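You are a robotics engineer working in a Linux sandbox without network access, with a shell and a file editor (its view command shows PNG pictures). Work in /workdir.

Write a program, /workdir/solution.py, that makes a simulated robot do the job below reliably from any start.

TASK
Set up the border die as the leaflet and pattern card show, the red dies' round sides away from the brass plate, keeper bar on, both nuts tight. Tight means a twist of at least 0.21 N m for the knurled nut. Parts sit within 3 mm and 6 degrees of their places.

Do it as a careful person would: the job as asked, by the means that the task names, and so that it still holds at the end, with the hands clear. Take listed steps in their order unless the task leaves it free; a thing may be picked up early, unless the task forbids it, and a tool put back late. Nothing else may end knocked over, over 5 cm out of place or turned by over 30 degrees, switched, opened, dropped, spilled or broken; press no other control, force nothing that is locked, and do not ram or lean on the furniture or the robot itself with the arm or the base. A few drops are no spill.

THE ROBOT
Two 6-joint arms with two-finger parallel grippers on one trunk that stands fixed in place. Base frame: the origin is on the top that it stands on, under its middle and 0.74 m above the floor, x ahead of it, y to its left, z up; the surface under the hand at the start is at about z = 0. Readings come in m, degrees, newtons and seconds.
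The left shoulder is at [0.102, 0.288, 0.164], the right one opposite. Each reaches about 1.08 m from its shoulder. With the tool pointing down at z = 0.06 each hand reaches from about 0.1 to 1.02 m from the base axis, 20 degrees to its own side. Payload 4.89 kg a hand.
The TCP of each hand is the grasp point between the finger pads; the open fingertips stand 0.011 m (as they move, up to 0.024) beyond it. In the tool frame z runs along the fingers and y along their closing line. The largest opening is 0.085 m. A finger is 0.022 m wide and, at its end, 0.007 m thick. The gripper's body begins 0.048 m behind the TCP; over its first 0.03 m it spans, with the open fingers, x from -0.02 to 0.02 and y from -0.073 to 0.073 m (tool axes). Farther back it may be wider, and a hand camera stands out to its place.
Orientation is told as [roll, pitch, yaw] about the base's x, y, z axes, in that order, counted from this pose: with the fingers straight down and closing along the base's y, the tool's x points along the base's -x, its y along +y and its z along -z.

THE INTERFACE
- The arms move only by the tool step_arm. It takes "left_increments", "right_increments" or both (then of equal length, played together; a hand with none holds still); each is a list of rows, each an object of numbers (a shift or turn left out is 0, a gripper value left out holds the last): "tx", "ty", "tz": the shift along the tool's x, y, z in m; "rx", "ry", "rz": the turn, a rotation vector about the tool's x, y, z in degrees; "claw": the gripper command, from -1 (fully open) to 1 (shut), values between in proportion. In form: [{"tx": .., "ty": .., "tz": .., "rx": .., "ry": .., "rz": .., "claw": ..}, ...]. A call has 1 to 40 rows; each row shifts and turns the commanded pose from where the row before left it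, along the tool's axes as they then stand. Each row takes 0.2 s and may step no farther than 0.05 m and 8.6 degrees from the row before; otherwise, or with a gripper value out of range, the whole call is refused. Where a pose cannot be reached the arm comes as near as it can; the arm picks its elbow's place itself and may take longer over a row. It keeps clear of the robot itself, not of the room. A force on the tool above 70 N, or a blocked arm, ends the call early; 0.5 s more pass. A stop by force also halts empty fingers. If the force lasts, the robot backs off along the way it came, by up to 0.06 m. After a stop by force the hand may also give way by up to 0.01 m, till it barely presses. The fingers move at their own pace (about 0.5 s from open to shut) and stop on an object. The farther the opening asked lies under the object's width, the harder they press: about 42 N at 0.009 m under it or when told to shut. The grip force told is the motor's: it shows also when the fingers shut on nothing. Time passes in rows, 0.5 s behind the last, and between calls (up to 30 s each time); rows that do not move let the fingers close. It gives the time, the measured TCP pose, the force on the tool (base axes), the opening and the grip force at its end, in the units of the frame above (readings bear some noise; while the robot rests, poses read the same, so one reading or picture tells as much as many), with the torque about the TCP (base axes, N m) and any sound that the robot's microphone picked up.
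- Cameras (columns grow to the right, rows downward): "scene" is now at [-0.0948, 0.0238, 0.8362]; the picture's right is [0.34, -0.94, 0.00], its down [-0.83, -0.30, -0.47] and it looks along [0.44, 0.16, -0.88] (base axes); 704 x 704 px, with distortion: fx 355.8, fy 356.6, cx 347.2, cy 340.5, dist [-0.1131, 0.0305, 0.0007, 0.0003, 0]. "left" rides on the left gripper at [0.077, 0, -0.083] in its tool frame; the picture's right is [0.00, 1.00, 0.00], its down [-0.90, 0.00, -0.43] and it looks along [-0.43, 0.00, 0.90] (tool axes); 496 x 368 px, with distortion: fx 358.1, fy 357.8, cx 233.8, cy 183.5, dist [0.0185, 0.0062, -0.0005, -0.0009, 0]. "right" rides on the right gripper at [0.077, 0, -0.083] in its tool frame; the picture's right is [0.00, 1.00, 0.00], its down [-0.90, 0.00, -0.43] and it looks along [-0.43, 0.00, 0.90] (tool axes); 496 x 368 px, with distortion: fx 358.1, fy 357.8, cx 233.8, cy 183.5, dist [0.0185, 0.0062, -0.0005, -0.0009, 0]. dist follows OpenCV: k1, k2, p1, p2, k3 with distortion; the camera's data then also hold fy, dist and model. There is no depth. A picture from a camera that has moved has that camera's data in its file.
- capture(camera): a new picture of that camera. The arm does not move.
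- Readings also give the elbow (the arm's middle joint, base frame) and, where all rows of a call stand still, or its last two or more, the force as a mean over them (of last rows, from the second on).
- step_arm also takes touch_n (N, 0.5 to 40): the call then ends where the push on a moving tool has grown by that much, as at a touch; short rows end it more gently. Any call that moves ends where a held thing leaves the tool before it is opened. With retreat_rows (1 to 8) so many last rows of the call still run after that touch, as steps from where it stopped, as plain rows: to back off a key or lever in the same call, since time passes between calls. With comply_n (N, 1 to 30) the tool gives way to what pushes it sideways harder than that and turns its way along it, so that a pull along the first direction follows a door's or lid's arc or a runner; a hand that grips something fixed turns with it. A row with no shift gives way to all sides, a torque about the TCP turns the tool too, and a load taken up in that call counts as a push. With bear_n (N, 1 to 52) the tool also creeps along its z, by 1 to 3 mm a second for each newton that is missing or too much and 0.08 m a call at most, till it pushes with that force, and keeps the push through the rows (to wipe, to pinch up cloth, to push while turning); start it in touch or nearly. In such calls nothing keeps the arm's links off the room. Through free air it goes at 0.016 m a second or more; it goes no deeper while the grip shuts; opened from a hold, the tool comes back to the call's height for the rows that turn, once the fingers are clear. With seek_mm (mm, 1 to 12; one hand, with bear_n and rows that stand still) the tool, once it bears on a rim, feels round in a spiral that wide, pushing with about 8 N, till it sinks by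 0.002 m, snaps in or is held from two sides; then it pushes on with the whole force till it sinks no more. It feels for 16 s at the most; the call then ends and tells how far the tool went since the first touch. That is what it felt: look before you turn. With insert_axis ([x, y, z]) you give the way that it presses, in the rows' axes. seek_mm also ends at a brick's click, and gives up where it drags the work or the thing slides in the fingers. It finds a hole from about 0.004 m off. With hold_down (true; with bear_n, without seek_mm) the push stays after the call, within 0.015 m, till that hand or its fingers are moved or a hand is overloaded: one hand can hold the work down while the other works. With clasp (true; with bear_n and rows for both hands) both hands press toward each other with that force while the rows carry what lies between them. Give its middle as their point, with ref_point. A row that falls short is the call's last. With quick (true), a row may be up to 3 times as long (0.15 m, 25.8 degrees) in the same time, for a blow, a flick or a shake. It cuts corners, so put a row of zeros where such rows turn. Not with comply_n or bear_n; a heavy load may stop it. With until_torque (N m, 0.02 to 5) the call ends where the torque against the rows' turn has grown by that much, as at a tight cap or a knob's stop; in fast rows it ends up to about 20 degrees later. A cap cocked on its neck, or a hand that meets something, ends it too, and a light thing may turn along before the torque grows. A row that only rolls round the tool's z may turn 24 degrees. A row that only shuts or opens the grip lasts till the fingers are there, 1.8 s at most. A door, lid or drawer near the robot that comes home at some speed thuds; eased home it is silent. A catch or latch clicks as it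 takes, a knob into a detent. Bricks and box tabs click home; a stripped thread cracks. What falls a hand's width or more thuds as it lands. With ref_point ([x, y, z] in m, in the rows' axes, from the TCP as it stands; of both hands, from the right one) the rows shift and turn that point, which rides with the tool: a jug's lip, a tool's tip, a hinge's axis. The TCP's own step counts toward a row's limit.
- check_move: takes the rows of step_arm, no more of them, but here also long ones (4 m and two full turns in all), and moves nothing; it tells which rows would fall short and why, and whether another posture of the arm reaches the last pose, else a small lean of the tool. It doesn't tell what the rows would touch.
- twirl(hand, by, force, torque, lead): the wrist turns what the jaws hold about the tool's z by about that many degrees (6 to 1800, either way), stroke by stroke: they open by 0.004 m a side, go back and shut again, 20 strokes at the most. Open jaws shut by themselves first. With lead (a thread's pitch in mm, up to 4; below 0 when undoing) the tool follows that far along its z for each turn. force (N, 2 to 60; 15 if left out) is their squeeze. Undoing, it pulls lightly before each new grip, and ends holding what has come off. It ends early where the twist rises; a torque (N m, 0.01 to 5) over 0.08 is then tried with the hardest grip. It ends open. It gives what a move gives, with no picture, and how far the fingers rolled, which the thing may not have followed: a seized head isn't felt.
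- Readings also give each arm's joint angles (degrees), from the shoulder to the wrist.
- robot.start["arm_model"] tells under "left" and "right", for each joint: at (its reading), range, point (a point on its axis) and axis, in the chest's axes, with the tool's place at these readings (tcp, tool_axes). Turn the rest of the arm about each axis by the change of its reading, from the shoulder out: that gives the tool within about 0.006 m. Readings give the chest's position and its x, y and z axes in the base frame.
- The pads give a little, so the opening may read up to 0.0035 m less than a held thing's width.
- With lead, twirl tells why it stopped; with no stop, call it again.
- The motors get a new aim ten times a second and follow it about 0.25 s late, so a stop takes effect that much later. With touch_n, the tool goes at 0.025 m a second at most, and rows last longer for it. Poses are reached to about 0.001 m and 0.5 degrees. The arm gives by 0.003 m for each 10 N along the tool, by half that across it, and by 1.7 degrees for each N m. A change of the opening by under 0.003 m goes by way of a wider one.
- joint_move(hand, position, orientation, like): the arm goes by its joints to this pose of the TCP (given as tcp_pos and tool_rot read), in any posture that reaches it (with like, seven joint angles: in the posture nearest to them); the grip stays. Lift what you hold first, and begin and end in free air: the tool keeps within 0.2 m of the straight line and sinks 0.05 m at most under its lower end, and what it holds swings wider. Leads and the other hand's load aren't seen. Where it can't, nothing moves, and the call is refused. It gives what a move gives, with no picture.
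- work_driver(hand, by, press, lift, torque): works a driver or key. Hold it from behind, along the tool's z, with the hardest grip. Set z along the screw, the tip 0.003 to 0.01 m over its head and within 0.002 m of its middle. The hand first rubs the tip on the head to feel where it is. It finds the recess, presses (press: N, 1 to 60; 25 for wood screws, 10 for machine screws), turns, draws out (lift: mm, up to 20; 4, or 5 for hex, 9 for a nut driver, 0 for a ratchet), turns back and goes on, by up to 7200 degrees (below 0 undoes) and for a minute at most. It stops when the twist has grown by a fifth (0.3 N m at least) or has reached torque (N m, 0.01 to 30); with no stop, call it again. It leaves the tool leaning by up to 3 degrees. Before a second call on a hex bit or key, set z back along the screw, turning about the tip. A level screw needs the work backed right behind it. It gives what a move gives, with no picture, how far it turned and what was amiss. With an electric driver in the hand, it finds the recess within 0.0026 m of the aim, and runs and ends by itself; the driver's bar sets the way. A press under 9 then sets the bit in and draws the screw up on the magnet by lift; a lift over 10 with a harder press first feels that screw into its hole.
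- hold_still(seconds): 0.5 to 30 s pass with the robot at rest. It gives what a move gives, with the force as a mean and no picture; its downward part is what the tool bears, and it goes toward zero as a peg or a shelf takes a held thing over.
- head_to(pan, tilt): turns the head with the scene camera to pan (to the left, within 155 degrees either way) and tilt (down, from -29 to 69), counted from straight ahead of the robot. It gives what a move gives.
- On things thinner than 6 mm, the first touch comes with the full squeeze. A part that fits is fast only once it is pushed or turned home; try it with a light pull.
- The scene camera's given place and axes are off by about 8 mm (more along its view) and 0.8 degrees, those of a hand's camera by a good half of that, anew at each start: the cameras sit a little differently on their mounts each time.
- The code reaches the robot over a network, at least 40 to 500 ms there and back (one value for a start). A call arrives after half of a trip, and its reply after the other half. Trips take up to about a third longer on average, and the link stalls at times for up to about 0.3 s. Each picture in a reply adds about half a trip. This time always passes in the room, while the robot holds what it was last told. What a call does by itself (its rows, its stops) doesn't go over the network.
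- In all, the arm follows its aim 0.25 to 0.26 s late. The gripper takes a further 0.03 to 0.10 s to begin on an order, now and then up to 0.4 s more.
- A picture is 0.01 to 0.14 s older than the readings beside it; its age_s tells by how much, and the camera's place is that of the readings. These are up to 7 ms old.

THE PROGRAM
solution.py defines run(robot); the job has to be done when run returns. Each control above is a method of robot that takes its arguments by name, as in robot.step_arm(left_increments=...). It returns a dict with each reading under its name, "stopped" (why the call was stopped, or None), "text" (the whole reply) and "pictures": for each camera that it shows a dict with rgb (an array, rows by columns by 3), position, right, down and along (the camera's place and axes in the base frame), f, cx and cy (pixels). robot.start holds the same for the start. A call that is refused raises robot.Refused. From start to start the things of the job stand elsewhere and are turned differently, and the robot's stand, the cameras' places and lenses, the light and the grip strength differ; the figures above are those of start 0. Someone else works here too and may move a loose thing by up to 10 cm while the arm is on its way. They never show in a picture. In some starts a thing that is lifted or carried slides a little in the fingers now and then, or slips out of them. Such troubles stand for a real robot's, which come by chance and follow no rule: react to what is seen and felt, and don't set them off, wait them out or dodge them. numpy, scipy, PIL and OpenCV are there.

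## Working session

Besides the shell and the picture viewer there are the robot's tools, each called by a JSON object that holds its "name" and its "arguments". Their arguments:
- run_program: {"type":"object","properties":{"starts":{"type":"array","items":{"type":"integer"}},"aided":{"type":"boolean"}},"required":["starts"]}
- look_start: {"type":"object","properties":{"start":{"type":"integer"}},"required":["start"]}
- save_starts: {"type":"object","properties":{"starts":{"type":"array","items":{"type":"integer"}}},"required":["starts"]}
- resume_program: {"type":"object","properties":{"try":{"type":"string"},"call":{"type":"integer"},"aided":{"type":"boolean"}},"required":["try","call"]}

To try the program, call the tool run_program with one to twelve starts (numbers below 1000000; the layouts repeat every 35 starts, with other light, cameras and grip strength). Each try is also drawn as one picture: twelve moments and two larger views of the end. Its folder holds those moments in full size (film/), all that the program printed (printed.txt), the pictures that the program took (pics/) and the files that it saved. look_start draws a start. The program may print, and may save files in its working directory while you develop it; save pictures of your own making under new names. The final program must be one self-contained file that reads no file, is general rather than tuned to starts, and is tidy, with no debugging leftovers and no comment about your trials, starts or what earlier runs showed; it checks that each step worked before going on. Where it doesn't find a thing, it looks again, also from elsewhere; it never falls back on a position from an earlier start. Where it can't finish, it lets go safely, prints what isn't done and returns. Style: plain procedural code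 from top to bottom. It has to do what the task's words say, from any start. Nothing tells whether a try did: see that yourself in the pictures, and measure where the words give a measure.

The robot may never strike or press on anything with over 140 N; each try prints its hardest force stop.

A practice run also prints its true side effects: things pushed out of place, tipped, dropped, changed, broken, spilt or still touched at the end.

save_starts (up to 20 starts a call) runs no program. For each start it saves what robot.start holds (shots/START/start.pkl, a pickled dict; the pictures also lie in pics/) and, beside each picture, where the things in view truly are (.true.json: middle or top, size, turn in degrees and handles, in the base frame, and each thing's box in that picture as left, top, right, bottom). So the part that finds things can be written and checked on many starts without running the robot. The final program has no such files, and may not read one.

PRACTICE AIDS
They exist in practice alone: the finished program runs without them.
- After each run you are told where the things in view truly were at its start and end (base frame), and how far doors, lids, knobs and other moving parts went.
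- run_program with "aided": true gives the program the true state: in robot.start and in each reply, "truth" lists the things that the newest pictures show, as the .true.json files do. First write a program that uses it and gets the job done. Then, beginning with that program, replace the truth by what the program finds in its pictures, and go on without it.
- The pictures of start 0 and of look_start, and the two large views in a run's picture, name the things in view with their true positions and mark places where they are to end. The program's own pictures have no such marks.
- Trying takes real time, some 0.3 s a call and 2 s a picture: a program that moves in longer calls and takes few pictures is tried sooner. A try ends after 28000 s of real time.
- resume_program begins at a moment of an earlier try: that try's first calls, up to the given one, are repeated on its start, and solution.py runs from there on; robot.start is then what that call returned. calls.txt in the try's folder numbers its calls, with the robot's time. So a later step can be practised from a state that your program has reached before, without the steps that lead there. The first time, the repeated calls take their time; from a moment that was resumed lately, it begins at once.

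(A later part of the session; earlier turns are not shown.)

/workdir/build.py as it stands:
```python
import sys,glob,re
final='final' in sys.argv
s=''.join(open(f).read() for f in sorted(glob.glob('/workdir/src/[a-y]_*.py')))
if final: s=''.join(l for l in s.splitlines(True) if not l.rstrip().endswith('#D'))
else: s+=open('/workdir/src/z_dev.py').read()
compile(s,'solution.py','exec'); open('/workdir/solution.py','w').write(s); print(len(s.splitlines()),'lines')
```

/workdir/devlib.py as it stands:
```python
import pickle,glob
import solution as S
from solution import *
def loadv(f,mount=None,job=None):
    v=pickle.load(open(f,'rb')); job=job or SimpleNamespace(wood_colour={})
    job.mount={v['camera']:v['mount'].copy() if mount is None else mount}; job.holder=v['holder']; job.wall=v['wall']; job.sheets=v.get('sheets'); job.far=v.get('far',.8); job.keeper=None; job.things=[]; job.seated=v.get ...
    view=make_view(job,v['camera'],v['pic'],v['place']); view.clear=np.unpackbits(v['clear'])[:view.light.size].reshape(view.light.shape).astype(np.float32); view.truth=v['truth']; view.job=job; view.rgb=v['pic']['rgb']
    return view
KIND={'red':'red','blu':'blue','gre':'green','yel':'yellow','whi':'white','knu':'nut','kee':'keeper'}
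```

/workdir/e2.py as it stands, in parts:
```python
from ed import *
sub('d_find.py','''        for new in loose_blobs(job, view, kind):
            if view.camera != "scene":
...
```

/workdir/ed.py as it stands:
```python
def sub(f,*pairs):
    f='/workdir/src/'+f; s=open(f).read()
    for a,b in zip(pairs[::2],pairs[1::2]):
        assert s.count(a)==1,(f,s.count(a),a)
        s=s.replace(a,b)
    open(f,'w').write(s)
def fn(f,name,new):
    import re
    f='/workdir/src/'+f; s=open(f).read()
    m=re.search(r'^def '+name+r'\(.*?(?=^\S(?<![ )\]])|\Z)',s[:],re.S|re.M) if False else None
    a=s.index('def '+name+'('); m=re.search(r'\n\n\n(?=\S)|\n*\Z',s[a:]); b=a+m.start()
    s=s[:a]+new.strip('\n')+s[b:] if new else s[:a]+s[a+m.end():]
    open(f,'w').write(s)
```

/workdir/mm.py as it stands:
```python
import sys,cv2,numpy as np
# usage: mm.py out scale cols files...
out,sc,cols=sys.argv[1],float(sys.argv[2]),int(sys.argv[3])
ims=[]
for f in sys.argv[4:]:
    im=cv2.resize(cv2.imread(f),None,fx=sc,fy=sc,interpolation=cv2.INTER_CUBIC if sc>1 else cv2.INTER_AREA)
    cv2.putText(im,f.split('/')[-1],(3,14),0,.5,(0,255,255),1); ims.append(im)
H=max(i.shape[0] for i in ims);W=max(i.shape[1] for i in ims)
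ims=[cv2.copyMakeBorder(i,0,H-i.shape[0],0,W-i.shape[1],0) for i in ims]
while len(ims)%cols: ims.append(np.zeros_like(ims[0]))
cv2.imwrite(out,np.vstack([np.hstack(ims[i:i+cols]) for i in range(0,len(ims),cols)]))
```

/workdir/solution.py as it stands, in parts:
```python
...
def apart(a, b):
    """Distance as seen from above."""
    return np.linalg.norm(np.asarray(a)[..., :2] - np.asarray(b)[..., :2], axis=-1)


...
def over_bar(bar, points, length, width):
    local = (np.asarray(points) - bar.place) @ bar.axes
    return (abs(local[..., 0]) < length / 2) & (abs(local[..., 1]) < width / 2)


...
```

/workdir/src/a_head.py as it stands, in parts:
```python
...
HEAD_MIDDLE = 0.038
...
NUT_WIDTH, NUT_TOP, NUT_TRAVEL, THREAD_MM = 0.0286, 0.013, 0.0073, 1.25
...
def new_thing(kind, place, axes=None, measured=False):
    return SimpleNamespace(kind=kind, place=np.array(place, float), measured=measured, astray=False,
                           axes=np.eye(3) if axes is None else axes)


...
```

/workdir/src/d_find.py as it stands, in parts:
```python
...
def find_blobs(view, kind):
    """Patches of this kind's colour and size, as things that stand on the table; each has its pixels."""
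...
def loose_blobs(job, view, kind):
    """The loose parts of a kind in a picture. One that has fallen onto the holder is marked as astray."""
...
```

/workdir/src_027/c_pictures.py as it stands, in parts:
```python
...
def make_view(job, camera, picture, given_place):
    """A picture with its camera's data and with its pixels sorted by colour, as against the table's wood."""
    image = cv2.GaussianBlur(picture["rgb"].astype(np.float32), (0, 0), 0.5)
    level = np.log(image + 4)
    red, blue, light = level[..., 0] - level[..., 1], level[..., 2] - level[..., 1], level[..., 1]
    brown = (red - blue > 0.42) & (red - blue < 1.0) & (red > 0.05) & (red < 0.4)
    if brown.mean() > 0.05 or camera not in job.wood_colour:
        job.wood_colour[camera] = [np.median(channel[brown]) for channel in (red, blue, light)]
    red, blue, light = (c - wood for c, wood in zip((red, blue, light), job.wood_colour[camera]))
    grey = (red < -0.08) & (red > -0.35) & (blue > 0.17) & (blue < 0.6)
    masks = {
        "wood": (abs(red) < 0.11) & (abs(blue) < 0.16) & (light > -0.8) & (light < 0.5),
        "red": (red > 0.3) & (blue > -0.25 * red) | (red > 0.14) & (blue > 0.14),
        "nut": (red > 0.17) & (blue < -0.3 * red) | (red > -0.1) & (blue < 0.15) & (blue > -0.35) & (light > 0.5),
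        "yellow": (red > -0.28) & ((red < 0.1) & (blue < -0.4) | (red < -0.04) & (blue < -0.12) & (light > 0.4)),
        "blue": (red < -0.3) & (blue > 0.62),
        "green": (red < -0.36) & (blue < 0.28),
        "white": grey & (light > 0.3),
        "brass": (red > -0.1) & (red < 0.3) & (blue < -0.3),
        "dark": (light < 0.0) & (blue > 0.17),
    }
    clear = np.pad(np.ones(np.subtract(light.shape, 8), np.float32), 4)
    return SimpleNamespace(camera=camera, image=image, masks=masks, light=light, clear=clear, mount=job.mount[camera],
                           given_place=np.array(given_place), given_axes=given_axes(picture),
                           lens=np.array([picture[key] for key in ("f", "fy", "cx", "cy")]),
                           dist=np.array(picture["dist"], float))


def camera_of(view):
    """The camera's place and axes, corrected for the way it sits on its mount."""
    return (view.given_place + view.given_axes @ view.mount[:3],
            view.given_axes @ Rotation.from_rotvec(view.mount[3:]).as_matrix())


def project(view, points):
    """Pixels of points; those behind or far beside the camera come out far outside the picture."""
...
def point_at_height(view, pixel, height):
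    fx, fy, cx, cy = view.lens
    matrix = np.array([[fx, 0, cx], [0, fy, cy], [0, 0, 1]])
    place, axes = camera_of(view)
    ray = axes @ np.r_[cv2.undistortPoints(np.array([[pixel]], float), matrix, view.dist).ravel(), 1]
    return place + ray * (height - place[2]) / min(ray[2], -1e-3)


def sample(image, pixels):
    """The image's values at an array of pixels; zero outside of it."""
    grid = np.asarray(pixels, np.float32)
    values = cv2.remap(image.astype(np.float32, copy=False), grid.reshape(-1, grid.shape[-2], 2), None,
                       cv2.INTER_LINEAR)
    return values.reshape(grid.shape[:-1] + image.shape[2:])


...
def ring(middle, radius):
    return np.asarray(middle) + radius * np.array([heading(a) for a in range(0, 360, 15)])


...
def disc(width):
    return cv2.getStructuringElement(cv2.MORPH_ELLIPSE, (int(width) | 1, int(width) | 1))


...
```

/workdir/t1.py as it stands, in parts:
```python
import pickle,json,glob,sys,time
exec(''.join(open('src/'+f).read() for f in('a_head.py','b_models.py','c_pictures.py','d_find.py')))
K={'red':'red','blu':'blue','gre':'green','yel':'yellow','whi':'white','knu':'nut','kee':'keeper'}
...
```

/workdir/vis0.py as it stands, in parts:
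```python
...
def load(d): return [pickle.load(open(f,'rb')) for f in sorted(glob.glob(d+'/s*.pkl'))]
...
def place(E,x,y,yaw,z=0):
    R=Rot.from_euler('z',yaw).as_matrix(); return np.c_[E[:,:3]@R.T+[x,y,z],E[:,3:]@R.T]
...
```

{"name": "run_program", "arguments": {"starts": [60,61,63,64,65,66,69]}}

```text
start 60: the program ran to its end; ended at 841 s after 566 calls; force stops 0; side effects: none; picture: runs/028_start60/film.png
truly, at the start (base frame, m): yellow dot die middle [0.409, -0.199, 0.025], turned -124.0 degrees; red scale die middle [0.151, -0.191, 0.025], turned -27.0 degrees; green star die middle [0.41, 0.373, 0.025], turned -34.0 degrees; blue ring die middle [0.42, -0.284, 0.025], turned -2.0 degrees; red scale die middle [0.175, -0.357, 0.025], turned 70.0 degrees; yellow dot die middle [0.259, 0.188, 0.025], turned -72.0 degrees; red scale die middle [0.245, -0.175, 0.025], turned -168.0 degrees; keeper bar middle [0.148, 0.048, 0.005], turned 110.0 degrees; knurled nut middle [0.443, 0.117, 0.007], turned 80.0 degrees; die leaflet middle [0.613, 0.177, 0.133], turned -85.0 degrees; white line die middle [0.32, -0.22, 0.025], turned -96.0 degrees
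truly, at the end (base frame, m): red scale die middle [0.325, 0.208, 0.035], turned -90.0 degrees; yellow dot die middle [0.325, 0.019, 0.035], turned -90.0 degrees; red scale die middle [0.325, 0.046, 0.035], turned -90.0 degrees; blue ring die middle [0.325, 0.127, 0.035], turned -180.0 degrees; green star die middle [0.325, 0.1, 0.035], turned -90.0 degrees; blue ring die middle [0.325, 0.073, 0.035], turned 0.0 degrees; red scale die middle [0.325, -0.008, 0.035], turned -90.0 degrees; yellow dot die middle [0.325, 0.181, 0.035], turned -90.0 degrees; red scale die middle [0.325, 0.154, 0.035], turned -90.0 degrees; keeper bar middle [0.325, 0.101, 0.039], turned 90.0 degrees; knurled nut middle [0.325, 0.252, 0.051], turned 74.0 degrees
calls 566 cpu 56 ['Stopped, as the nut 2 was not found. Not done: nut 2\n']

start 61: the program ran to its end; ended at 1169 s after 653 calls; force stops 0; side effects: none; picture: runs/028_start61/film.png
truly, at the start (base frame, m): red scale die middle [0.038, 0.294, 0.025], turned -121.0 degrees; yellow dot die middle [0.407, -0.112, 0.025], turned -61.0 degrees; red scale die middle [0.151, 0.114, 0.025], turned -121.0 degrees; blue ring die middle [0.445, 0.254, 0.025], turned -148.0 degrees; green star die middle [0.435, 0.384, 0.025], turned -16.0 degrees; blue ring die middle [0.311, -0.362, 0.025], turned -4.0 degrees; red scale die middle [0.078, -0.273, 0.025], turned -105.0 degrees; yellow dot die middle [0.377, 0.362, 0.025], turned -149.0 degrees; red scale die middle [0.256, -0.2, 0.025], turned 3.0 degrees; keeper bar middle [0.245, 0.188, 0.005], turned -93.0 degrees; knurled nut middle [0.394, 0.47, 0.007], turned -78.0 degrees; knurled nut middle [0.258, -0.1, 0.007], turned -160.0 degrees; die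 leaflet middle [0.623, 0.044, 0.133], turned -94.0 degrees; white line die middle [0.32, -0.22, 0.025], turned -96.0 degrees
truly, at the end (base frame, m): red scale die middle [0.325, 0.208, 0.035], turned -90.0 degrees; yellow dot die middle [0.325, 0.181, 0.035], turned -90.0 degrees; red scale die middle [0.325, 0.154, 0.035], turned -90.0 degrees; blue ring die middle [0.325, 0.127, 0.035], turned 180.0 degrees; green star die middle [0.325, 0.1, 0.035], turned -90.0 degrees; blue ring die middle [0.325, 0.073, 0.035], turned -90.0 degrees; red scale die middle [0.325, -0.008, 0.035], turned -90.0 degrees; yellow dot die middle [0.325, 0.019, 0.035], turned -90.0 degrees; red scale die middle [0.325, 0.046, 0.035], turned -90.0 degrees; keeper bar middle [0.324, 0.1, 0.039], turned -90.0 degrees; knurled nut middle [0.325, -0.052, 0.051], turned -134.0 degrees; knurled nut middle [0.325, 0.252, 0.051], turned -175.0 degrees
calls 653 cpu 61 []

start 63: the program ran to its end; ended at 1089 s after 581 calls; force stops 0; side effects: none; picture: runs/028_start63/film.png
truly, at the start (base frame, m): red scale die middle [0.469, 0.273, 0.025], turned 47.0 degrees; yellow dot die middle [0.324, -0.242, 0.025], turned -7.0 degrees; red scale die middle [0.318, -0.372, 0.025], turned 99.0 degrees; blue ring die middle [0.473, -0.018, 0.025], turned 83.0 degrees; blue ring die middle [0.16, -0.139, 0.025], turned -101.0 degrees; red scale die middle [0.391, -0.178, 0.025], turned 137.0 degrees; yellow dot die middle [0.265, 0.101, 0.025], turned -151.0 degrees; red scale die middle [0.206, -0.197, 0.025], turned 56.0 degrees; keeper bar middle [0.17, 0.082, 0.005], turned -106.0 degrees; knurled nut middle [0.404, 0.113, 0.007], turned 134.0 degrees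; knurled nut middle [0.124, -0.202, 0.007], turned 114.0 degrees; die leaflet middle [0.622, 0.006, 0.133], turned -94.0 degrees; white line die middle [0.32, -0.32, 0.025], turned -96.0 degrees; pattern card middle [0.63, -0.424, 0.05], turned -79.0 degrees; white line die middle [0.255, 0.32, 0.025], turned 7.0 degrees
truly, at the end (base frame, m): red scale die middle [0.325, 0.108, 0.035], turned -90.0 degrees; yellow dot die middle [0.325, -0.081, 0.035], turned -89.0 degrees; red scale die middle [0.325, -0.108, 0.035], turned -90.0 degrees; blue ring die middle [0.325, 0.027, 0.035], turned 90.0 degrees; green star die middle [0.325, 0.0, 0.035], turned 0.0 degrees; blue ring die middle [0.325, -0.027, 0.035], turned -90.0 degrees; red scale die middle [0.325, 0.054, 0.035], turned -90.0 degrees; yellow dot die middle [0.325, 0.081, 0.035], turned -90.0 degrees; red scale die middle [0.325, -0.054, 0.035], turned -90.0 degrees; keeper bar middle [0.325, 0.0, 0.039], turned -90.0 degrees; knurled nut middle [0.325, 0.152, 0.051], turned 84.0 degrees; knurled nut middle [0.325, -0.152, 0.051], turned 81.0 degrees
calls 581 cpu 55 []

start 64: the program ran to its end; ended at 1252 s after 824 calls; force stops 0; side effects: none; picture: runs/028_start64/film.png
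truly, at the start (base frame, m): red scale die middle [0.418, 0.147, 0.025], turned -80.0 degrees; yellow dot die middle [0.355, -0.363, 0.025], turned -21.0 degrees; red scale die middle [0.264, -0.442, 0.025], turned 145.0 degrees; blue ring die middle [0.224, 0.326, 0.025], turned -31.0 degrees; green star die middle [0.403, 0.234, 0.025], turned 93.0 degrees; blue ring die middle [0.161, -0.202, 0.025], turned -91.0 degrees; red scale die middle [0.13, -0.289, 0.025], turned 131.0 degrees; yellow dot die middle [0.158, -0.051, 0.025], turned -89.0 degrees; red scale die middle [0.392, -0.302, 0.025], turned -37.0 degrees; keeper bar middle [0.248, -0.075, 0.005], turned -86.0 degrees; knurled nut middle [0.246, 0.13, 0.007], turned -32.0 degrees; knurled nut middle [0.232, -0.37, 0.007], turned -144.0 degrees; die leaflet middle [0.611, -0.016, 0.133], turned -74.0 degrees; pattern card middle [0.613, -0.5, 0.05], turned -69.0 degrees; white line die middle [0.32, -0.42, 0.025], turned -96.0 degrees; white line die middle [0.255, 0.22, 0.025], turned 7.0 degrees
truly, at the end (base frame, m): red scale die middle [0.325, -0.154, 0.035], turned -89.0 degrees; yellow dot die middle [0.325, -0.181, 0.035], turned 0.0 degrees; red scale die middle [0.325, -0.208, 0.035], turned -90.0 degrees; blue ring die middle [0.325, -0.127, 0.035], turned 0.0 degrees; green star die middle [0.325, -0.1, 0.035], turned 180.0 degrees; blue ring die middle [0.325, -0.073, 0.035], turned 0.0 degrees; red scale die middle [0.325, 0.008, 0.035], turned -90.0 degrees; yellow dot die middle [0.325, -0.019, 0.035], turned -90.0 degrees; red scale die middle [0.325, -0.046, 0.035], turned -90.0 degrees; keeper bar middle [0.324, -0.1, 0.039], turned -90.0 degrees; knurled nut middle [0.325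, 0.052, 0.051], turned -51.0 degrees; knurled nut middle [0.325, -0.252, 0.051], turned -137.0 degrees
calls 824 cpu 59 []

start 65: the program ran to its end; ended at 584 s after 438 calls; force stops 0; side effects: none; picture: runs/028_start65/film.png
truly, at the start (base frame, m): red scale die middle [0.293, -0.018, 0.025], turned 36.0 degrees; yellow dot die middle [0.441, -0.309, 0.025], turned -78.0 degrees; blue ring die middle [0.102, 0.107, 0.025], turned -36.0 degrees; green star die middle [0.263, 0.079, 0.025], turned 108.0 degrees; blue ring die middle [0.144, -0.165, 0.025], turned 30.0 degrees; red scale die middle [0.464, -0.27, 0.025], turned 82.0 degrees; yellow dot die middle [0.354, 0.195, 0.025], turned 83.0 degrees; keeper bar middle [0.225, -0.216, 0.005], turned -95.0 degrees; knurled nut middle [0.066, -0.184, 0.007], turned 31.0 degrees; knurled nut middle [0.4, -0.398, 0.007], turned 51.0 degrees; die leaflet middle [0.628, -0.183, 0.133], turned -80.0 degrees; pattern card middle [0.587, -0.596, 0.05], turned -100.0 degrees; white line die middle [0.255, 0.12, 0.025], turned 7.0 degrees
truly, at the end (base frame, m): red scale die middle [0.293, -0.018, 0.025], turned 36.0 degrees; yellow dot die middle [0.325, -0.119, 0.035], turned -90.0 degrees; red scale die middle [0.325, -0.091, 0.035], turned -90.0 degrees; blue ring die middle [0.325, -0.227, 0.035], turned -90.0 degrees; green star die middle [0.325, -0.2, 0.035], turned 90.0 degrees; blue ring die middle [0.325, -0.173, 0.035], turned 0.0 degrees; red scale die middle [0.325, -0.146, 0.035], turned -90.0 degrees; yellow dot die middle [0.326, -0.281, 0.035], turned 0.0 degrees; red scale die middle [0.325, -0.254, 0.035], turned -90.0 degrees; keeper bar middle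 [0.225, -0.216, 0.005], turned -95.0 degrees; knurled nut middle [0.066, -0.184, 0.007], turned 31.0 degrees; knurled nut middle [0.4, -0.398, 0.007], turned 51.0 degrees
calls 438 cpu 66 ['Stopped, as the red die for pocket 9 was not found. Not done: red die for pocket 9, keeper']

start 66: the program ran to its end; ended at 1023 s after 603 calls; force stops 0; side effects: none; picture: runs/028_start66/film.png
truly, at the start (base frame, m): red scale die middle [0.236, 0.115, 0.025], turned 21.0 degrees; yellow dot die middle [0.184, 0.033, 0.025], turned -54.0 degrees; red scale die middle [0.496, -0.03, 0.025], turned 65.0 degrees; blue ring die middle [0.417, 0.123, 0.025], turned 13.0 degrees; green star die middle [0.248, 0.36, 0.025], turned -22.0 degrees; blue ring die middle [0.413, -0.041, 0.025], turned 92.0 degrees; red scale die middle [0.391, -0.149, 0.025], turned 15.0 degrees; yellow dot die middle [0.233, 0.193, 0.025], turned -139.0 degrees; red scale die middle [0.315, -0.389, 0.025], turned -113.0 degrees; keeper bar middle [0.237, -0.089, 0.005], turned -90.0 degrees; knurled nut middle [0.158, 0.212, 0.007], turned -68.0 degrees; knurled nut middle [0.166, -0.194, 0.007], turned 71.0 degrees; pattern card middle [0.578, -0.444, 0.05], turned -85.0 degrees; die leaflet middle [0.642, 0.025, 0.133], turned -87.0 degrees; white line die middle [0.32, -0.32, 0.025], turned -96.0 degrees; white line die middle [0.255, 0.32, 0.025], turned 7.0 degrees
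truly, at the end (base frame, m): red scale die middle [0.325, 0.054, 0.035], turned -90.0 degrees; yellow dot die middle [0.325, 0.081, 0.035], turned 0.0 degrees; red scale die middle [0.325, 0.108, 0.035], turned -90.0 degrees; blue ring die middle [0.325, -0.027, 0.035], turned 0.0 degrees; green star die middle [0.325, 0.0, 0.035], turned 0.0 degrees; blue ring die middle [0.325, 0.027, 0.035], turned 90.0 degrees; red scale die middle [0.325, -0.054, 0.035], turned -90.0 degrees; yellow dot die middle [0.325, -0.081, 0.035], turned -90.0 degrees; red scale die middle [0.325, -0.108, 0.035], turned -90.0 degrees; keeper bar middle [0.326, 0.0, 0.039], turned -90.0 degrees; knurled nut middle [0.325, -0.152, 0.051], turned -102.0 degrees; knurled nut middle [0.325, 0.152, 0.051], turned 47.0 degrees
calls 603 cpu 53 []

start 69: the program ran to its end; ended at 1196 s after 621 calls; force stops 0; side effects: none; picture: runs/028_start69/film.png
truly, at the start (base frame, m): red scale die middle [0.282, -0.058, 0.025], turned 137.0 degrees; yellow dot die middle [0.279, -0.372, 0.025], turned 16.0 degrees; red scale die middle [0.252, -0.197, 0.025], turned 37.0 degrees; blue ring die middle [0.287, 0.374, 0.025], turned -179.0 degrees; green star die middle [0.312, 0.23, 0.025], turned -153.0 degrees; blue ring die middle [0.382, 0.041, 0.025], turned -153.0 degrees; red scale die middle [0.359, -0.42, 0.025], turned -26.0 degrees; yellow dot die middle [0.254, 0.054, 0.025], turned -178.0 degrees; red scale die middle [0.103, -0.15, 0.025], turned -148.0 degrees; keeper bar middle [0.198, -0.078, 0.005], turned -91.0 degrees; knurled nut middle [0.127, 0.143, 0.007], turned -139.0 degrees; knurled nut middle [0.53, -0.287, 0.007], turned -103.0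 degrees; die leaflet middle [0.61, 0.065, 0.133], turned -96.0 degrees; pattern card middle [0.504, -0.489, 0.05], turned -85.0 degrees; white line die middle [0.255, 0.27, 0.025], turned 7.0 degrees; white line die middle [0.32, -0.37, 0.025], turned -96.0 degrees
truly, at the end (base frame, m): red scale die middle [0.325, 0.004, 0.035], turned -90.0 degrees; yellow dot die middle [0.325, -0.131, 0.035], turned 90.0 degrees; red scale die middle [0.325, -0.104, 0.035], turned -90.0 degrees; blue ring die middle [0.325, -0.077, 0.035], turned -90.0 degrees; green star die middle [0.325, -0.05, 0.035], turned -90.0 degrees; blue ring die middle [0.325, -0.023, 0.035], turned 180.0 degrees; red scale die middle [0.325, -0.158, 0.035], turned -90.0 degrees; yellow dot die middle [0.325, 0.031, 0.035], turned 180.0 degrees; red scale die middle [0.325, 0.058, 0.035], turned -90.0 degrees; keeper bar middle [0.325, -0.05, 0.039], turned -90.0 degrees; knurled nut middle [0.325, 0.102, 0.051], turned -130.0 degrees; knurled nut middle [0.325, -0.202, 0.051], turned -132.0 degrees
calls 621 cpu 64 []
```

```bash
cd /workdir; grep -h "rough" runs/028_start6[05]/dev.txt | cut -c1-600; tail -12 runs/028_start60/dev.txt | cut -c1-150; tail -12 runs/028_start65/dev.txt | cut -c1-150; python - <<'E'
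import pickle
L=pickle.load(open('/workdir/lay.pkl','rb'))
for s in (25,30): print([(t['name'][:3],t['centre'][:2]) for t in L[s][0]])
E
python mm.py v/a.jpg 1 2 $(ls runs/028_start60/pics/*scene.png | tail -1) $(ls runs/028_start65/pics/*scene.png | tail -1)
```

```text
rough [0.342  0.1064 0.0001] 0.78 wall -0.624 keeper [0.147 0.046 0.   ] [('nut', [0.442, 0.116]), ('yellow', [0.258, 0.188]), ('red', [0.326, 0.578]), ('red', [0.244, -0.177]), ('red', [0.175, -0.363]), ('red', [0.148, -0.195]), ('yellow', [0.528, -0.304]), ('yellow', [0.527, -0.375]), ('yellow', [0.412, -0.203]), ('blue', [0.422, -0.29]), ('blue', [0.274, 0.342]), ('green', [0.409, 0.376]), ('white', [0.781, 0.613]), ('white', [0.782, 0.559]), ('white', [0.778, 0.647]), ('white', [0.321, -0.225]), ('white', [0.258, 0.43])]
rough [ 0.3375 -0.1953  0.    ] 0.79 wall -0.908 keeper [ 0.224 -0.215  0.   ] [('red', [0.464, -0.27]), ('yellow', [0.44, -0.309]), ('nut', [0.399, -0.396]), ('red', [0.335, -0.453]), ('yellow', [0.545, -0.542]), ('yellow', [0.532, -0.608]), ('yellow', [0.36, 0.197]), ('blue', [0.143, -0.165]), ('blue', [0.102, 0.108]), ('green', [0.264, 0.08]), ('white', [0.798, 0.456]), ('white', [0.785, 0.432]), ('white', [0.319, -0.524]), ('white', [0.258, 0.122]), ('nut', [0.065, -0.183])]
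  hold [-0.2  0.  -0. ] -0.0 q 0.7 0.72 42 44 0.0299
  lowered 7.6 [ 0.4 -0.1  7.6  0.3  0.2] True [0.0, 0.4, 0.5]
  felt 5.3 : it sank and bears again, or is held from two sides; the comm
  twirl 4.7 None 720.0 [-0.5, 0.1, -127.2] 
  twirl 2.6 None 720.0 [-0.1, 0.9, -127.3] 
  twirl 0.0 None 720.0 [0.9, 0.7, -127.5] 
  !! call 416 the twist at the wrist rose to the torque asked for
  twirl 0.2 the twist at the wrist rose to the torque asked for 34.0 [0.1, -0.7, 8.6] 
  tighten -0.01 0.356 steps 24 25.9 0.0281 
== nut 2 773.2
search nut
Stopped, as the nut 2 was not found. Not done: nut 2
   stand/lie [(24.6, 0.64, 0.83), (0.8, 0.21, 0.66)]
   arc [ 1.31  0.16 -0.22  0.24]
   measured red [ 0.421  -0.2607 -0.    ] -40.5 up 1.0 q 0.64
  plan red right [  0.421  -0.261   0.051 -40.457   0.   ] 0.11 True True
  took 0.014 43.6 [0.001  0.     0.0511] [0.4, 0.7, -0.1]
  hold [-0.   0.   0.2] 0.0 q 0.62 0.78 28 35 0.014
  lowered 0.4 [ 0.5 -0.   0.4 -0.2 -0.1] True [-0.4, 0.7, 0.7]
  shows 0.85
   arc [ 1.17  0.25 -0.26  0.22]
== red die for pocket 9 490.0
search red
Stopped, as the red die for pocket 9 was not found. Not done: red die for pocket 9, keeper bar, nut 1, nut 2
[('yel', [0.409, -0.199]), ('red', [0.151, -0.191]), ('gre', [0.41, 0.373]), ('blu', [0.42, -0.284]), ('red', [0.175, -0.357]), ('yel', [0.259, 0.188]), ('red', [0.245, -0.175]), ('kee', [0.148, 0.048]), ('knu', [0.443, 0.117]), ('die', [0.613, 0.177]), ('whi', [0.32, -0.22])]
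[('red', [0.293, -0.018]), ('yel', [0.441, -0.309]), ('blu', [0.102, 0.107]), ('gre', [0.263, 0.079]), ('blu', [0.144, -0.165]), ('red', [0.464, -0.27]), ('yel', [0.354, 0.195]), ('red', [0.34, -0.455]), ('kee', [0.225, -0.216]), ('knu', [0.066, -0.184]), ('knu', [0.4, -0.398]), ('die', [0.628, -0.183]), ('pat', [0.587, -0.596]), ('whi', [0.255, 0.12])]
```

View /workdir/v/a.jpg

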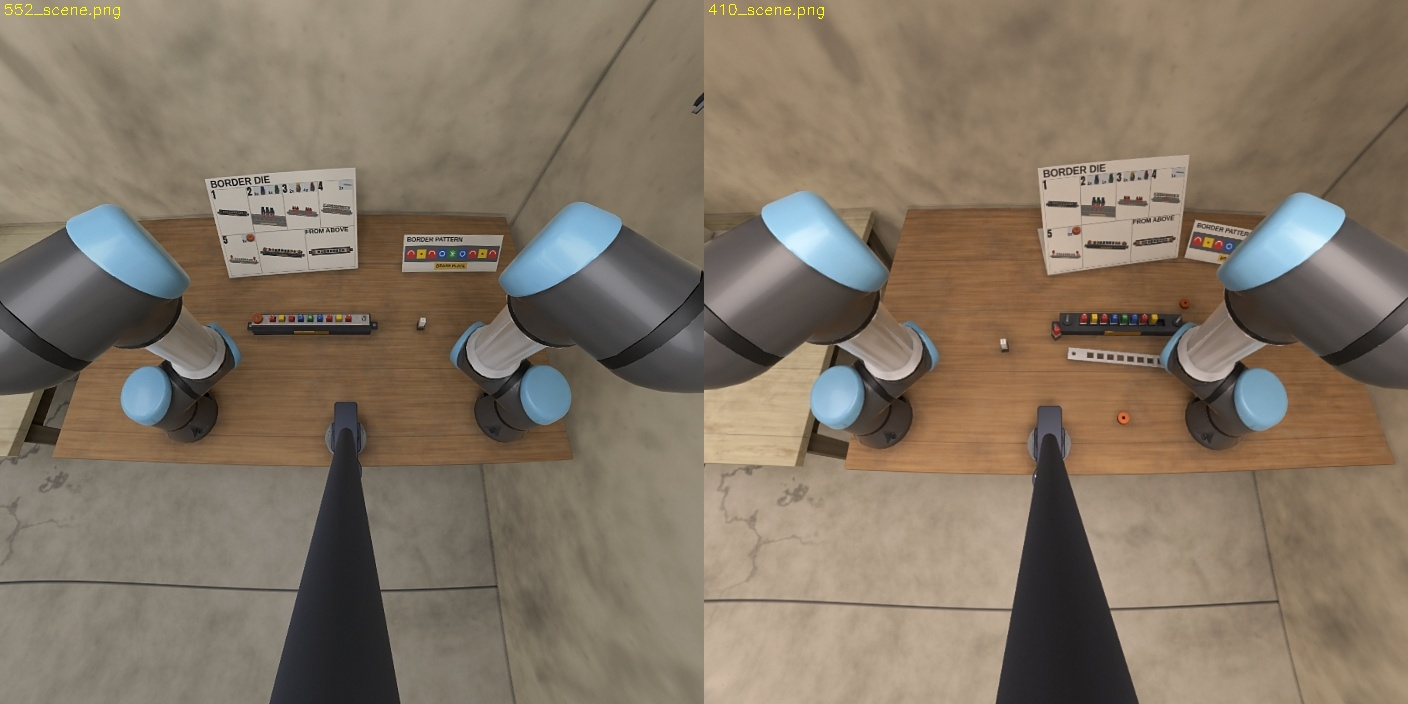

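```bash
cd /workdir && ls runs/028_start60/pics/*.png | tail -22 | xargs -n1 basename | tr '\n' ' '; python mm.py v/a.jpg 0.6 5 $(ls runs/028_start60/pics/*.png | tail -20 | grep -v scene)
```

```text
428_left.png 445_left.png 547_scene.png 552_scene.png 557_left.png 560_left.png 563_left.png 566_left.png 569_left.png 572_left.png 575_left.png 578_left.png 581_left.png 584_left.png 589_right.png 592_right.png 595_right.png 599_right.png 602_right.png 605_right.png 608_right.png 611_right.png 
```

View /workdir/v/a.jpg

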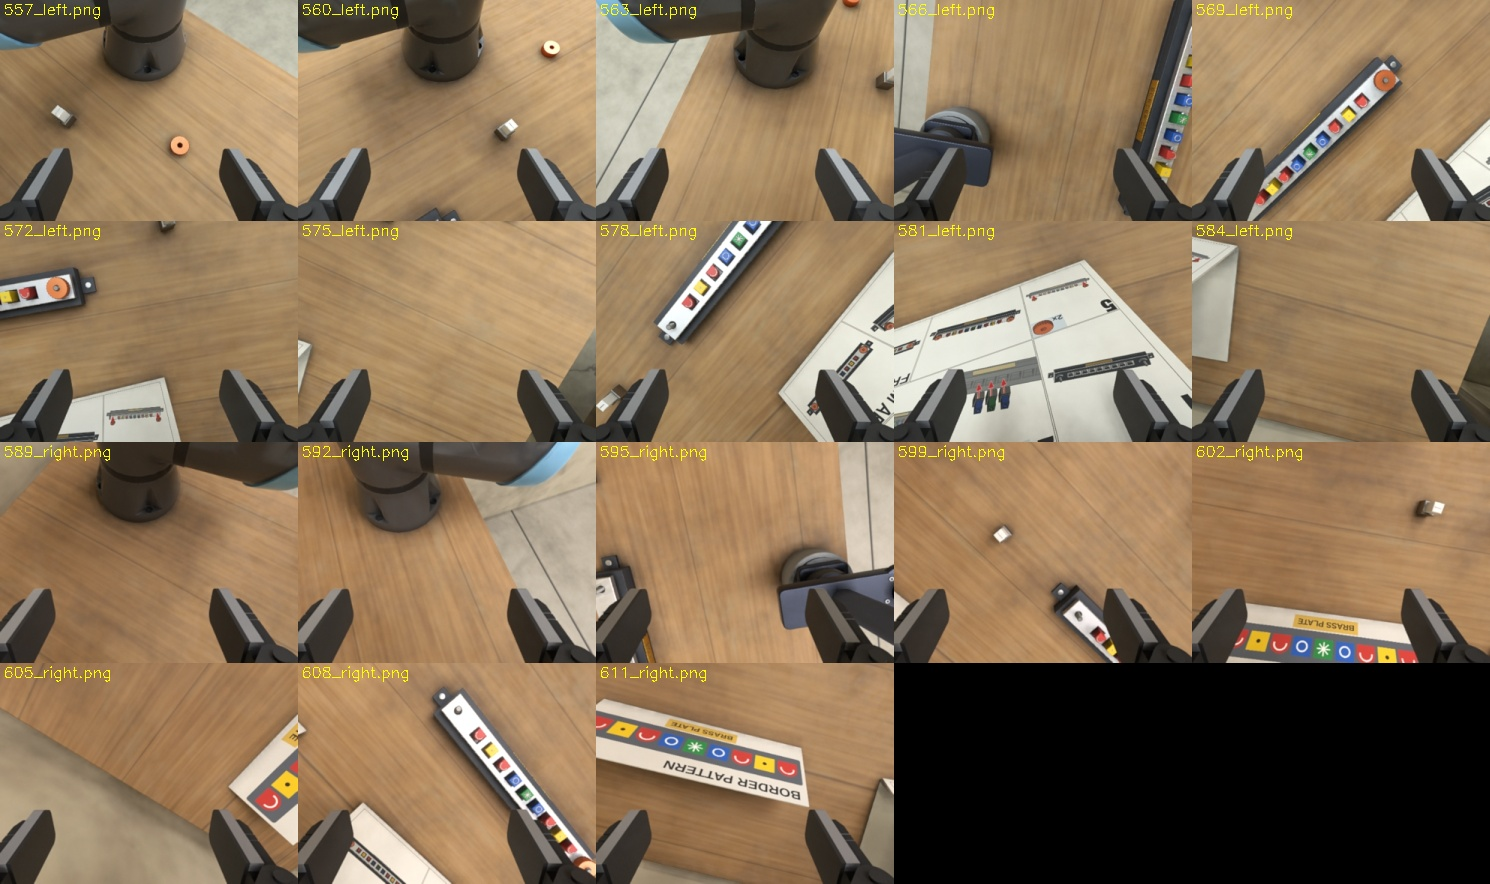

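```bash
cd /workdir && cat > v/t3.py <<'E'
import sys; sys.path.insert(0,'/workdir')
from devlib import *
ims=[]
for f,c in (('557',(299,242)),('560',(422,80))):
    v=loadv('runs/028_start60/v%s.pkl'%f); j=v.job
    x,y=c; crop=lambda a:cv2.resize(a[y-30:y+30,x-30:x+30],None,fx=5,fy=5,interpolation=cv2.INTER_NEAREST)
    ims+=[crop(v.rgb[:,:,::-1]),crop(np.dstack([v.masks[k].astype(np.uint8)*255 for k in ('nut','wood','red')]))]
    L=np.log(v.image+4); w=j.wood_colour['left']; print('wood',np.round(w,2))
    for dx,dy in ((-9,0),(9,0),(0,-9),(0,7),(0,14)):
        l=L[y+dy,x+dx]; print(v.rgb[y+dy,x+dx],np.round([l[0]-l[1]-w[0],l[2]-l[1]-w[1],l[1]-w[2]],2))
    print([(b.place.round(3),len(b.pixels)) for b in find_blobs(v,'nut')],[b.place.round(3) for b in loose_blobs(j,v,'nut')],point_at_height(v,c,.013))
cv2.imwrite('v/a.jpg',np.hstack(ims))
E
python v/t3.py
```

```text
Traceback (most recent call last):
  File "/workdir/v/t3.py", line 5, in <module>
    v=loadv('runs/028_start60/v%s.pkl'%f); j=v.job
  File "/workdir/devlib.py", line 5, in loadv
    v=pickle.load(open(f,'rb')); job=job or SimpleNamespace(wood_colour={})
                  ~~~~^^^^^^^^
FileNotFoundError: [Errno 2] No such file or directory: 'runs/028_start60/v557.pkl'
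```

View /workdir/v/a.jpg

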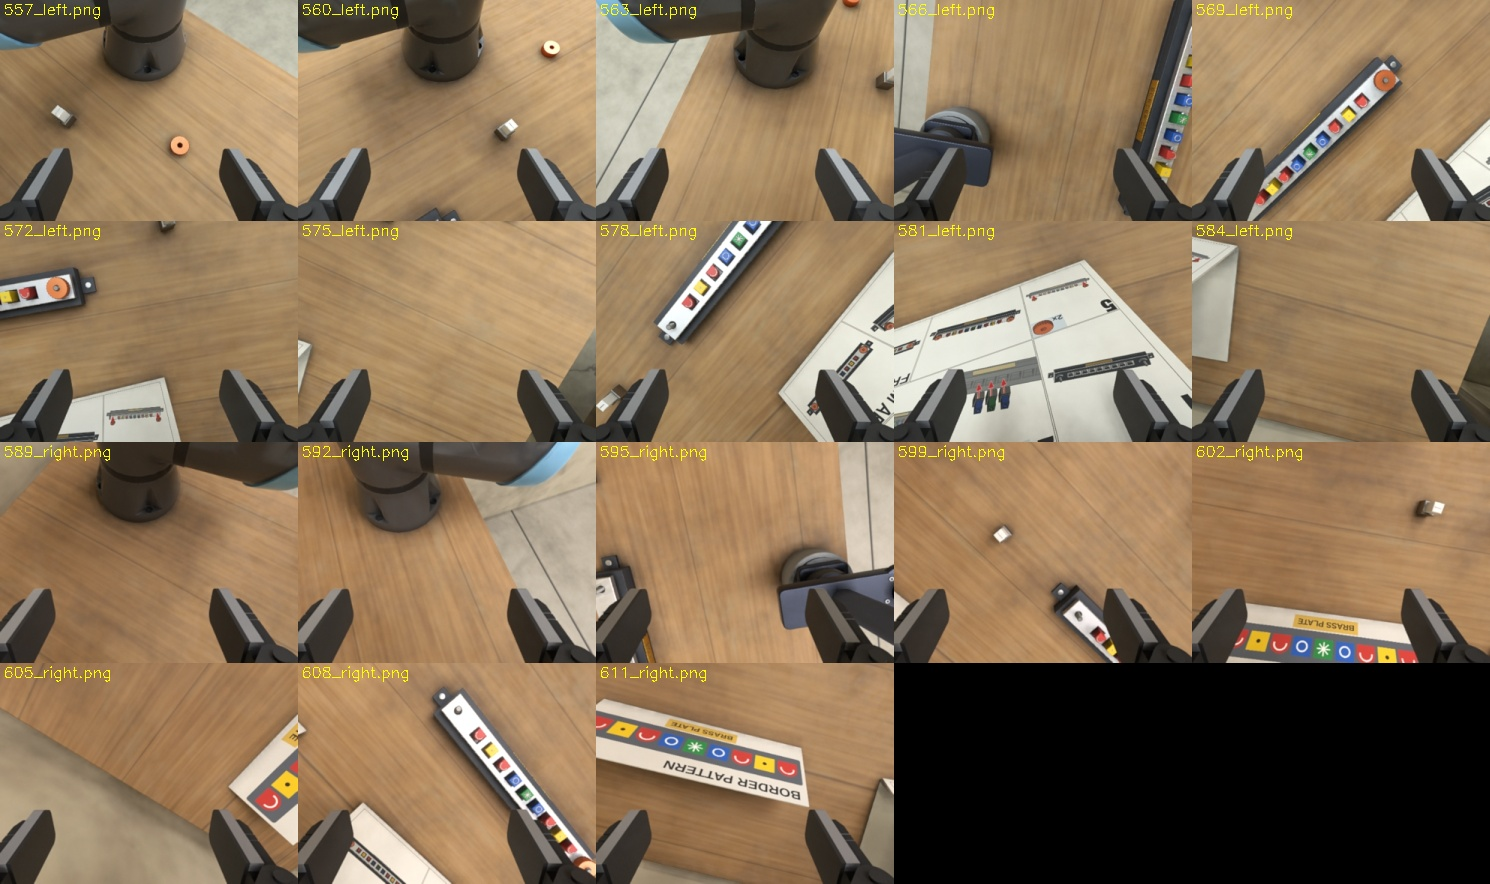

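```bash
cd /workdir && ls runs/028_start60/v*.pkl | tail -20 | xargs -n1 basename | tr '\n' ' '; A=($(ls runs/028_start60/v*.pkl | tail -18 | head -2 | sed 's/.*v\([0-9]*\).pkl/\1/')); sed -i "s/'557'/'${A[0]}'/; s/'560'/'${A[1]}'/" v/t3.py; python v/t3.py
```

```text
v388.pkl v404.pkl v511.pkl v514.pkl v517.pkl v520.pkl v523.pkl v526.pkl v529.pkl v532.pkl v535.pkl v538.pkl v543.pkl v546.pkl v549.pkl v552.pkl v555.pkl v558.pkl v561.pkl v564.pkl wood [ 0.19 -0.31  4.98]
[251 185 132] [ 0.11 -0.02  0.26]
[253 182 127] [ 0.14 -0.04  0.25]
[253 189 136] [ 0.1  -0.01  0.28]
[252 179 125] [ 0.15 -0.04  0.23]
[236 165 116] [ 0.17 -0.04  0.12]
[] [] [0.17068024 0.58524003 0.013     ]
wood [ 0.19 -0.3   4.98]
[255 255 222] [-0.18  0.16  0.58]
[255 255 216] [-0.19  0.14  0.58]
[255 255 220] [-0.19  0.15  0.58]
[255 254 219] [-0.18  0.15  0.57]
[99 40 13] [ 0.66 -0.63 -1.19]
[] [] [0.1712577  0.58316857 0.013     ]
```

```bash
cd /workdir && python - <<'E'
from ed import *
sub('c_pictures.py','''    masks = {
        "wood": (abs(red) < 0.11) & (abs(blue) < 0.16) & (light > -0.8) & (light < 0.5),
''','''    glare = (image[..., 0] > 240) & (red + light > 0.27) & (blue < 0.2) | (red > -0.1) & (light > 0.5) & (blue < 0.15)
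    masks = {
        "wood": (abs(red) < 0.11) & (abs(blue) < 0.16) & (light > -0.8) & (light < 0.5) & ~glare,
''',
'''| (red > -0.1) & (blue < 0.15) & (blue > -0.35) & (light > 0.5),''','''| glare & (blue > -0.35),''')
E
cp solution.py v/sol_old.py; python build.py; cat > v/t4.py <<'E'
import sys; sys.path.insert(0,'/workdir'); sys.path.insert(0,'/workdir/v')
from devlib import *
import sol_old as O
from collections import Counter
from multiprocessing import Pool
cv2.setNumThreads(1)
def one(d):
    C=Counter(); bad=[]; jobs={m:SimpleNamespace(wood_colour={}) for m in (O,S)}
    for f in sorted(glob.glob(d+'/v*.pkl'))[:110]:
        v=pickle.load(open(f,'rb'))
        if v['camera']=='scene' or not v['truth']: continue
        for m,name in ((O,'old'),(S,'new')):
            job=jobs[m]; job.mount={v['camera']:v['mount']}
            view=m.make_view(job,v['camera'],v['pic'],v['place']); clear=np.unpackbits(v['clear'])[:view.light.size].reshape(view.light.shape).astype(np.float32)
            for kind in ('nut','yellow','red','blue','green'):
                B=m.find_blobs(view,kind); T=[t for t in v['truth'] if KIND.get(t['name'][:3])==kind]
                for t in T:
                    top=np.array(t['centre'])+[0,0,0 if kind=='nut' else .013]
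                    if t['centre'][2]>.027 or t['tilt']>5 or sample(clear,project(view,ring(top,.025))).min()<.99: continue
                    ok=any(apart(b.place,top)<.012 for b in B); C[name,kind,'hit' if ok else 'miss']+=1
                    if not ok and name=='new': bad.append(('miss',kind,f[5:],project(view,top)[0].round().tolist()))
                for b in B:
                    if b.place[0]<.47 and not over_bar(v['holder'],b.place,.38,.09) and not any(apart(b.place,t['centre'])<.035 for t in T):
                        C[name,kind,'false']+=1
                        if name=='new' and kind=='nut': bad.append(('false',kind,f[5:],b.pixel.round().tolist()))
    return C,bad
R=Pool(2).map(one,[d for d in sorted(glob.glob('runs/0[12]*')) if int(d[5:8])>=18],1)
C=sum((r[0] for r in R),Counter())
for k in ('nut','yellow','red','blue','green'): print(k,{n:[C[n,k,w] for w in('hit','miss','false')] for n in('old','new')})
bad=[b for r in R for b in r[1]]; pickle.dump(bad,open('v/bad.pkl','wb'))
E
time python v/t4.py; python v/t3.py | grep array
```

```text
1621 lines
nut {'old': [330, 96, 14], 'new': [358, 68, 54]}
yellow {'old': [292, 1, 9], 'new': [292, 1, 9]}
red {'old': [598, 7, 4], 'new': [598, 7, 4]}
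blue {'old': [227, 6, 2], 'new': [227, 6, 2]}
green {'old': [72, 1, 2], 'new': [72, 1, 2]}
[(array([0.171, 0.586, 0.   ]), 759)] [array([0.171, 0.586, 0.   ])] [0.17068024 0.58524003 0.013     ]
[(array([0.171, 0.583, 0.   ]), 684)] [array([0.171, 0.583, 0.   ])] [0.1712577  0.58316857 0.013     ]
real	0m33.432s
user	0m53.896s
sys	0m3.766s
```

```bash
cd /workdir && cat > v/t5.py <<'E'
import sys; sys.path.insert(0,'/workdir')
from devlib import *
bad=pickle.load(open('v/bad.pkl','rb')); rows=[]
for what,kinds,n in (('miss',('nut',),32),('false',('nut',),16),('miss',('red','blue','green','yellow'),16)):
    B=[b for b in bad if b[0]==what and b[1] in kinds]; B=B[::max(1,len(B)//n)][:n]; ims=[]
    for b in B:
        v=loadv('runs/'+b[2]); x,y=map(int,b[3]); P=lambda a:np.pad(a,((50,50),(50,50),(0,0)))[y+5:y+95,x+5:x+95]
        ims.append(np.vstack([P(v.rgb[:,:,::-1]),P(np.dstack([v.masks[k].astype(np.uint8)*255 for k in (b[1],'wood','red')]))]))
    ims+=[ims[0]*0]*(n-len(ims)); rows+=[np.hstack(ims[i:i+16]) for i in range(0,n,16)]
cv2.imwrite('v/a.jpg',np.vstack(rows))
E
python v/t5.py
```

```text
(no output)
```

View /workdir/v/a.jpg

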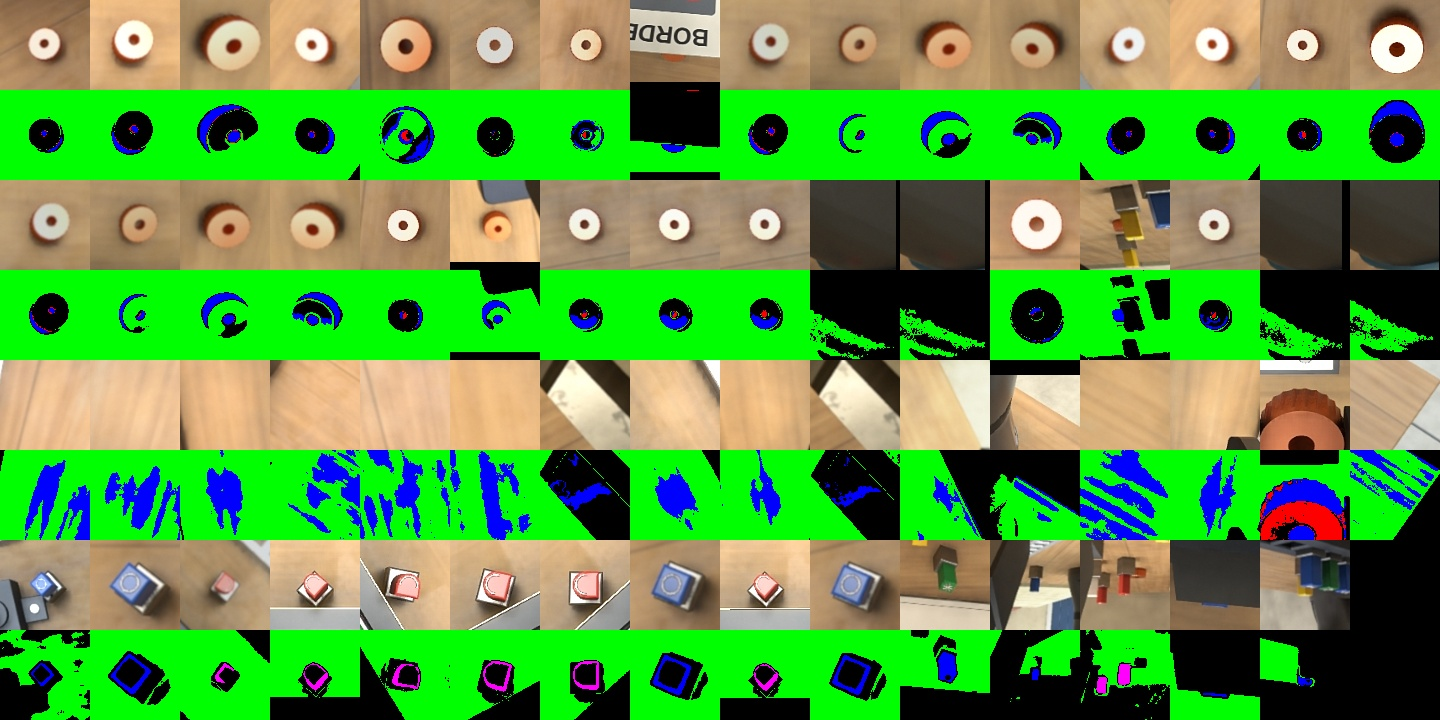

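```bash
cd /workdir && cp src_027/c_pictures.py src/c_pictures.py && python - <<'E'
from ed import *
sub('c_pictures.py','''        "brass":''','''        "bore": (red > 0.1) & (light < cv2.blur(light, (15, 15)) - 0.25),
        "brass":''')
fn('d_find.py','find_blobs','''
def patches(view, mask, height, least, most):
    """The patches of a mask whose area is within these bounds at this height: (point, its pixel, all pixels)."""
    eye, axes = camera_of(view)
    count, labels, stats, middles = cv2.connectedComponentsWithStats(mask)
    for label in range(1, count):
        left, top, wide, high, area = stats[label]
        if area < 8 or min(left, top, mask.shape[1] - left - wide, mask.shape[0] - top - high) < 1:
            continue
        point = point_at_height(view, middles[label], height)
        across = np.cross(point - eye, axes[:, 0])
        spans = np.array([across, np.cross(point - eye, across)])
        spans *= 1e-3 / np.linalg.norm(spans, axis=1)[:, None]
        pixel_area = 1e-6 / max(abs(np.linalg.det(project(view, point + spans) - project(view, point))), 1e-9)
        if least < area * pixel_area < most and max(wide, high) * np.sqrt(pixel_area) < 0.055:
            yield point, middles[label], np.argwhere(labels == label)[:, ::-1]


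def shining_nuts(view):
    """Nuts whose tops mirror the lamp and so lose their colour: a dark bore in a bright disc."""
    for point, pixel, _ in patches(view, view.masks["bore"].astype(np.uint8), NUT_TOP, 20e-6, 110e-6):
        top, around = (project(view, ring(point, radius)) for radius in (0.0095, 0.02))
        disc_light, bore_light = sample(view.light, top), sample(view.light, [pixel])[0]
        if disc_light.min() > max(bore_light + 0.3, np.median(sample(view.light, around))):
            yield point, pixel, np.repeat(top, 3, axis=0)


def find_blobs(view, kind):
    """Patches of this kind's colour and size, as things that stand on the table; each has its pixels."""
    mask = view.masks[kind].astype(np.uint8)
    if view.camera != "scene":
        cv2.drawContours(mask, cv2.findContours(mask, cv2.RETR_EXTERNAL, cv2.CHAIN_APPROX_SIMPLE)[0], -1, 1, cv2.FILLED)
        mask = cv2.morphologyEx(cv2.morphologyEx(mask, cv2.MORPH_OPEN, disc(3)), cv2.MORPH_CLOSE, disc(5))
    if kind == "nut":
        found = [*shining_nuts(view), *patches(view, mask, 0.009, 250e-6, 1300e-6)]
    else:
        found = patches(view, mask, HEAD_MIDDLE, 110e-6, 900e-6)
    blobs = []
    for point, pixel, pixels in found:
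        if all(apart(point, blob.place) > 0.012 for blob in blobs):
            blobs.append(new_thing(kind, point * [1, 1, 0]))
            blobs[-1].pixel, blobs[-1].pixels = pixel, pixels
    return blobs
''')
E
python build.py; time python v/t4.py; python v/t3.py | grep array; python v/t5.py
```

```text
1641 lines
nut {'old': [330, 96, 14], 'new': [409, 17, 15]}
yellow {'old': [292, 1, 9], 'new': [292, 1, 5]}
red {'old': [598, 7, 4], 'new': [600, 5, 4]}
blue {'old': [227, 6, 2], 'new': [231, 2, 2]}
green {'old': [72, 1, 2], 'new': [73, 0, 2]}
[(array([0.17 , 0.585, 0.   ]), 72)] [array([0.17 , 0.585, 0.   ])] [0.17068024 0.58524003 0.013     ]
[(array([0.17 , 0.585, 0.   ]), 72)] [array([0.17 , 0.585, 0.   ])] [0.1712577  0.58316857 0.013     ]
real	0m32.411s
user	0m59.203s
sys	0m2.884s
```

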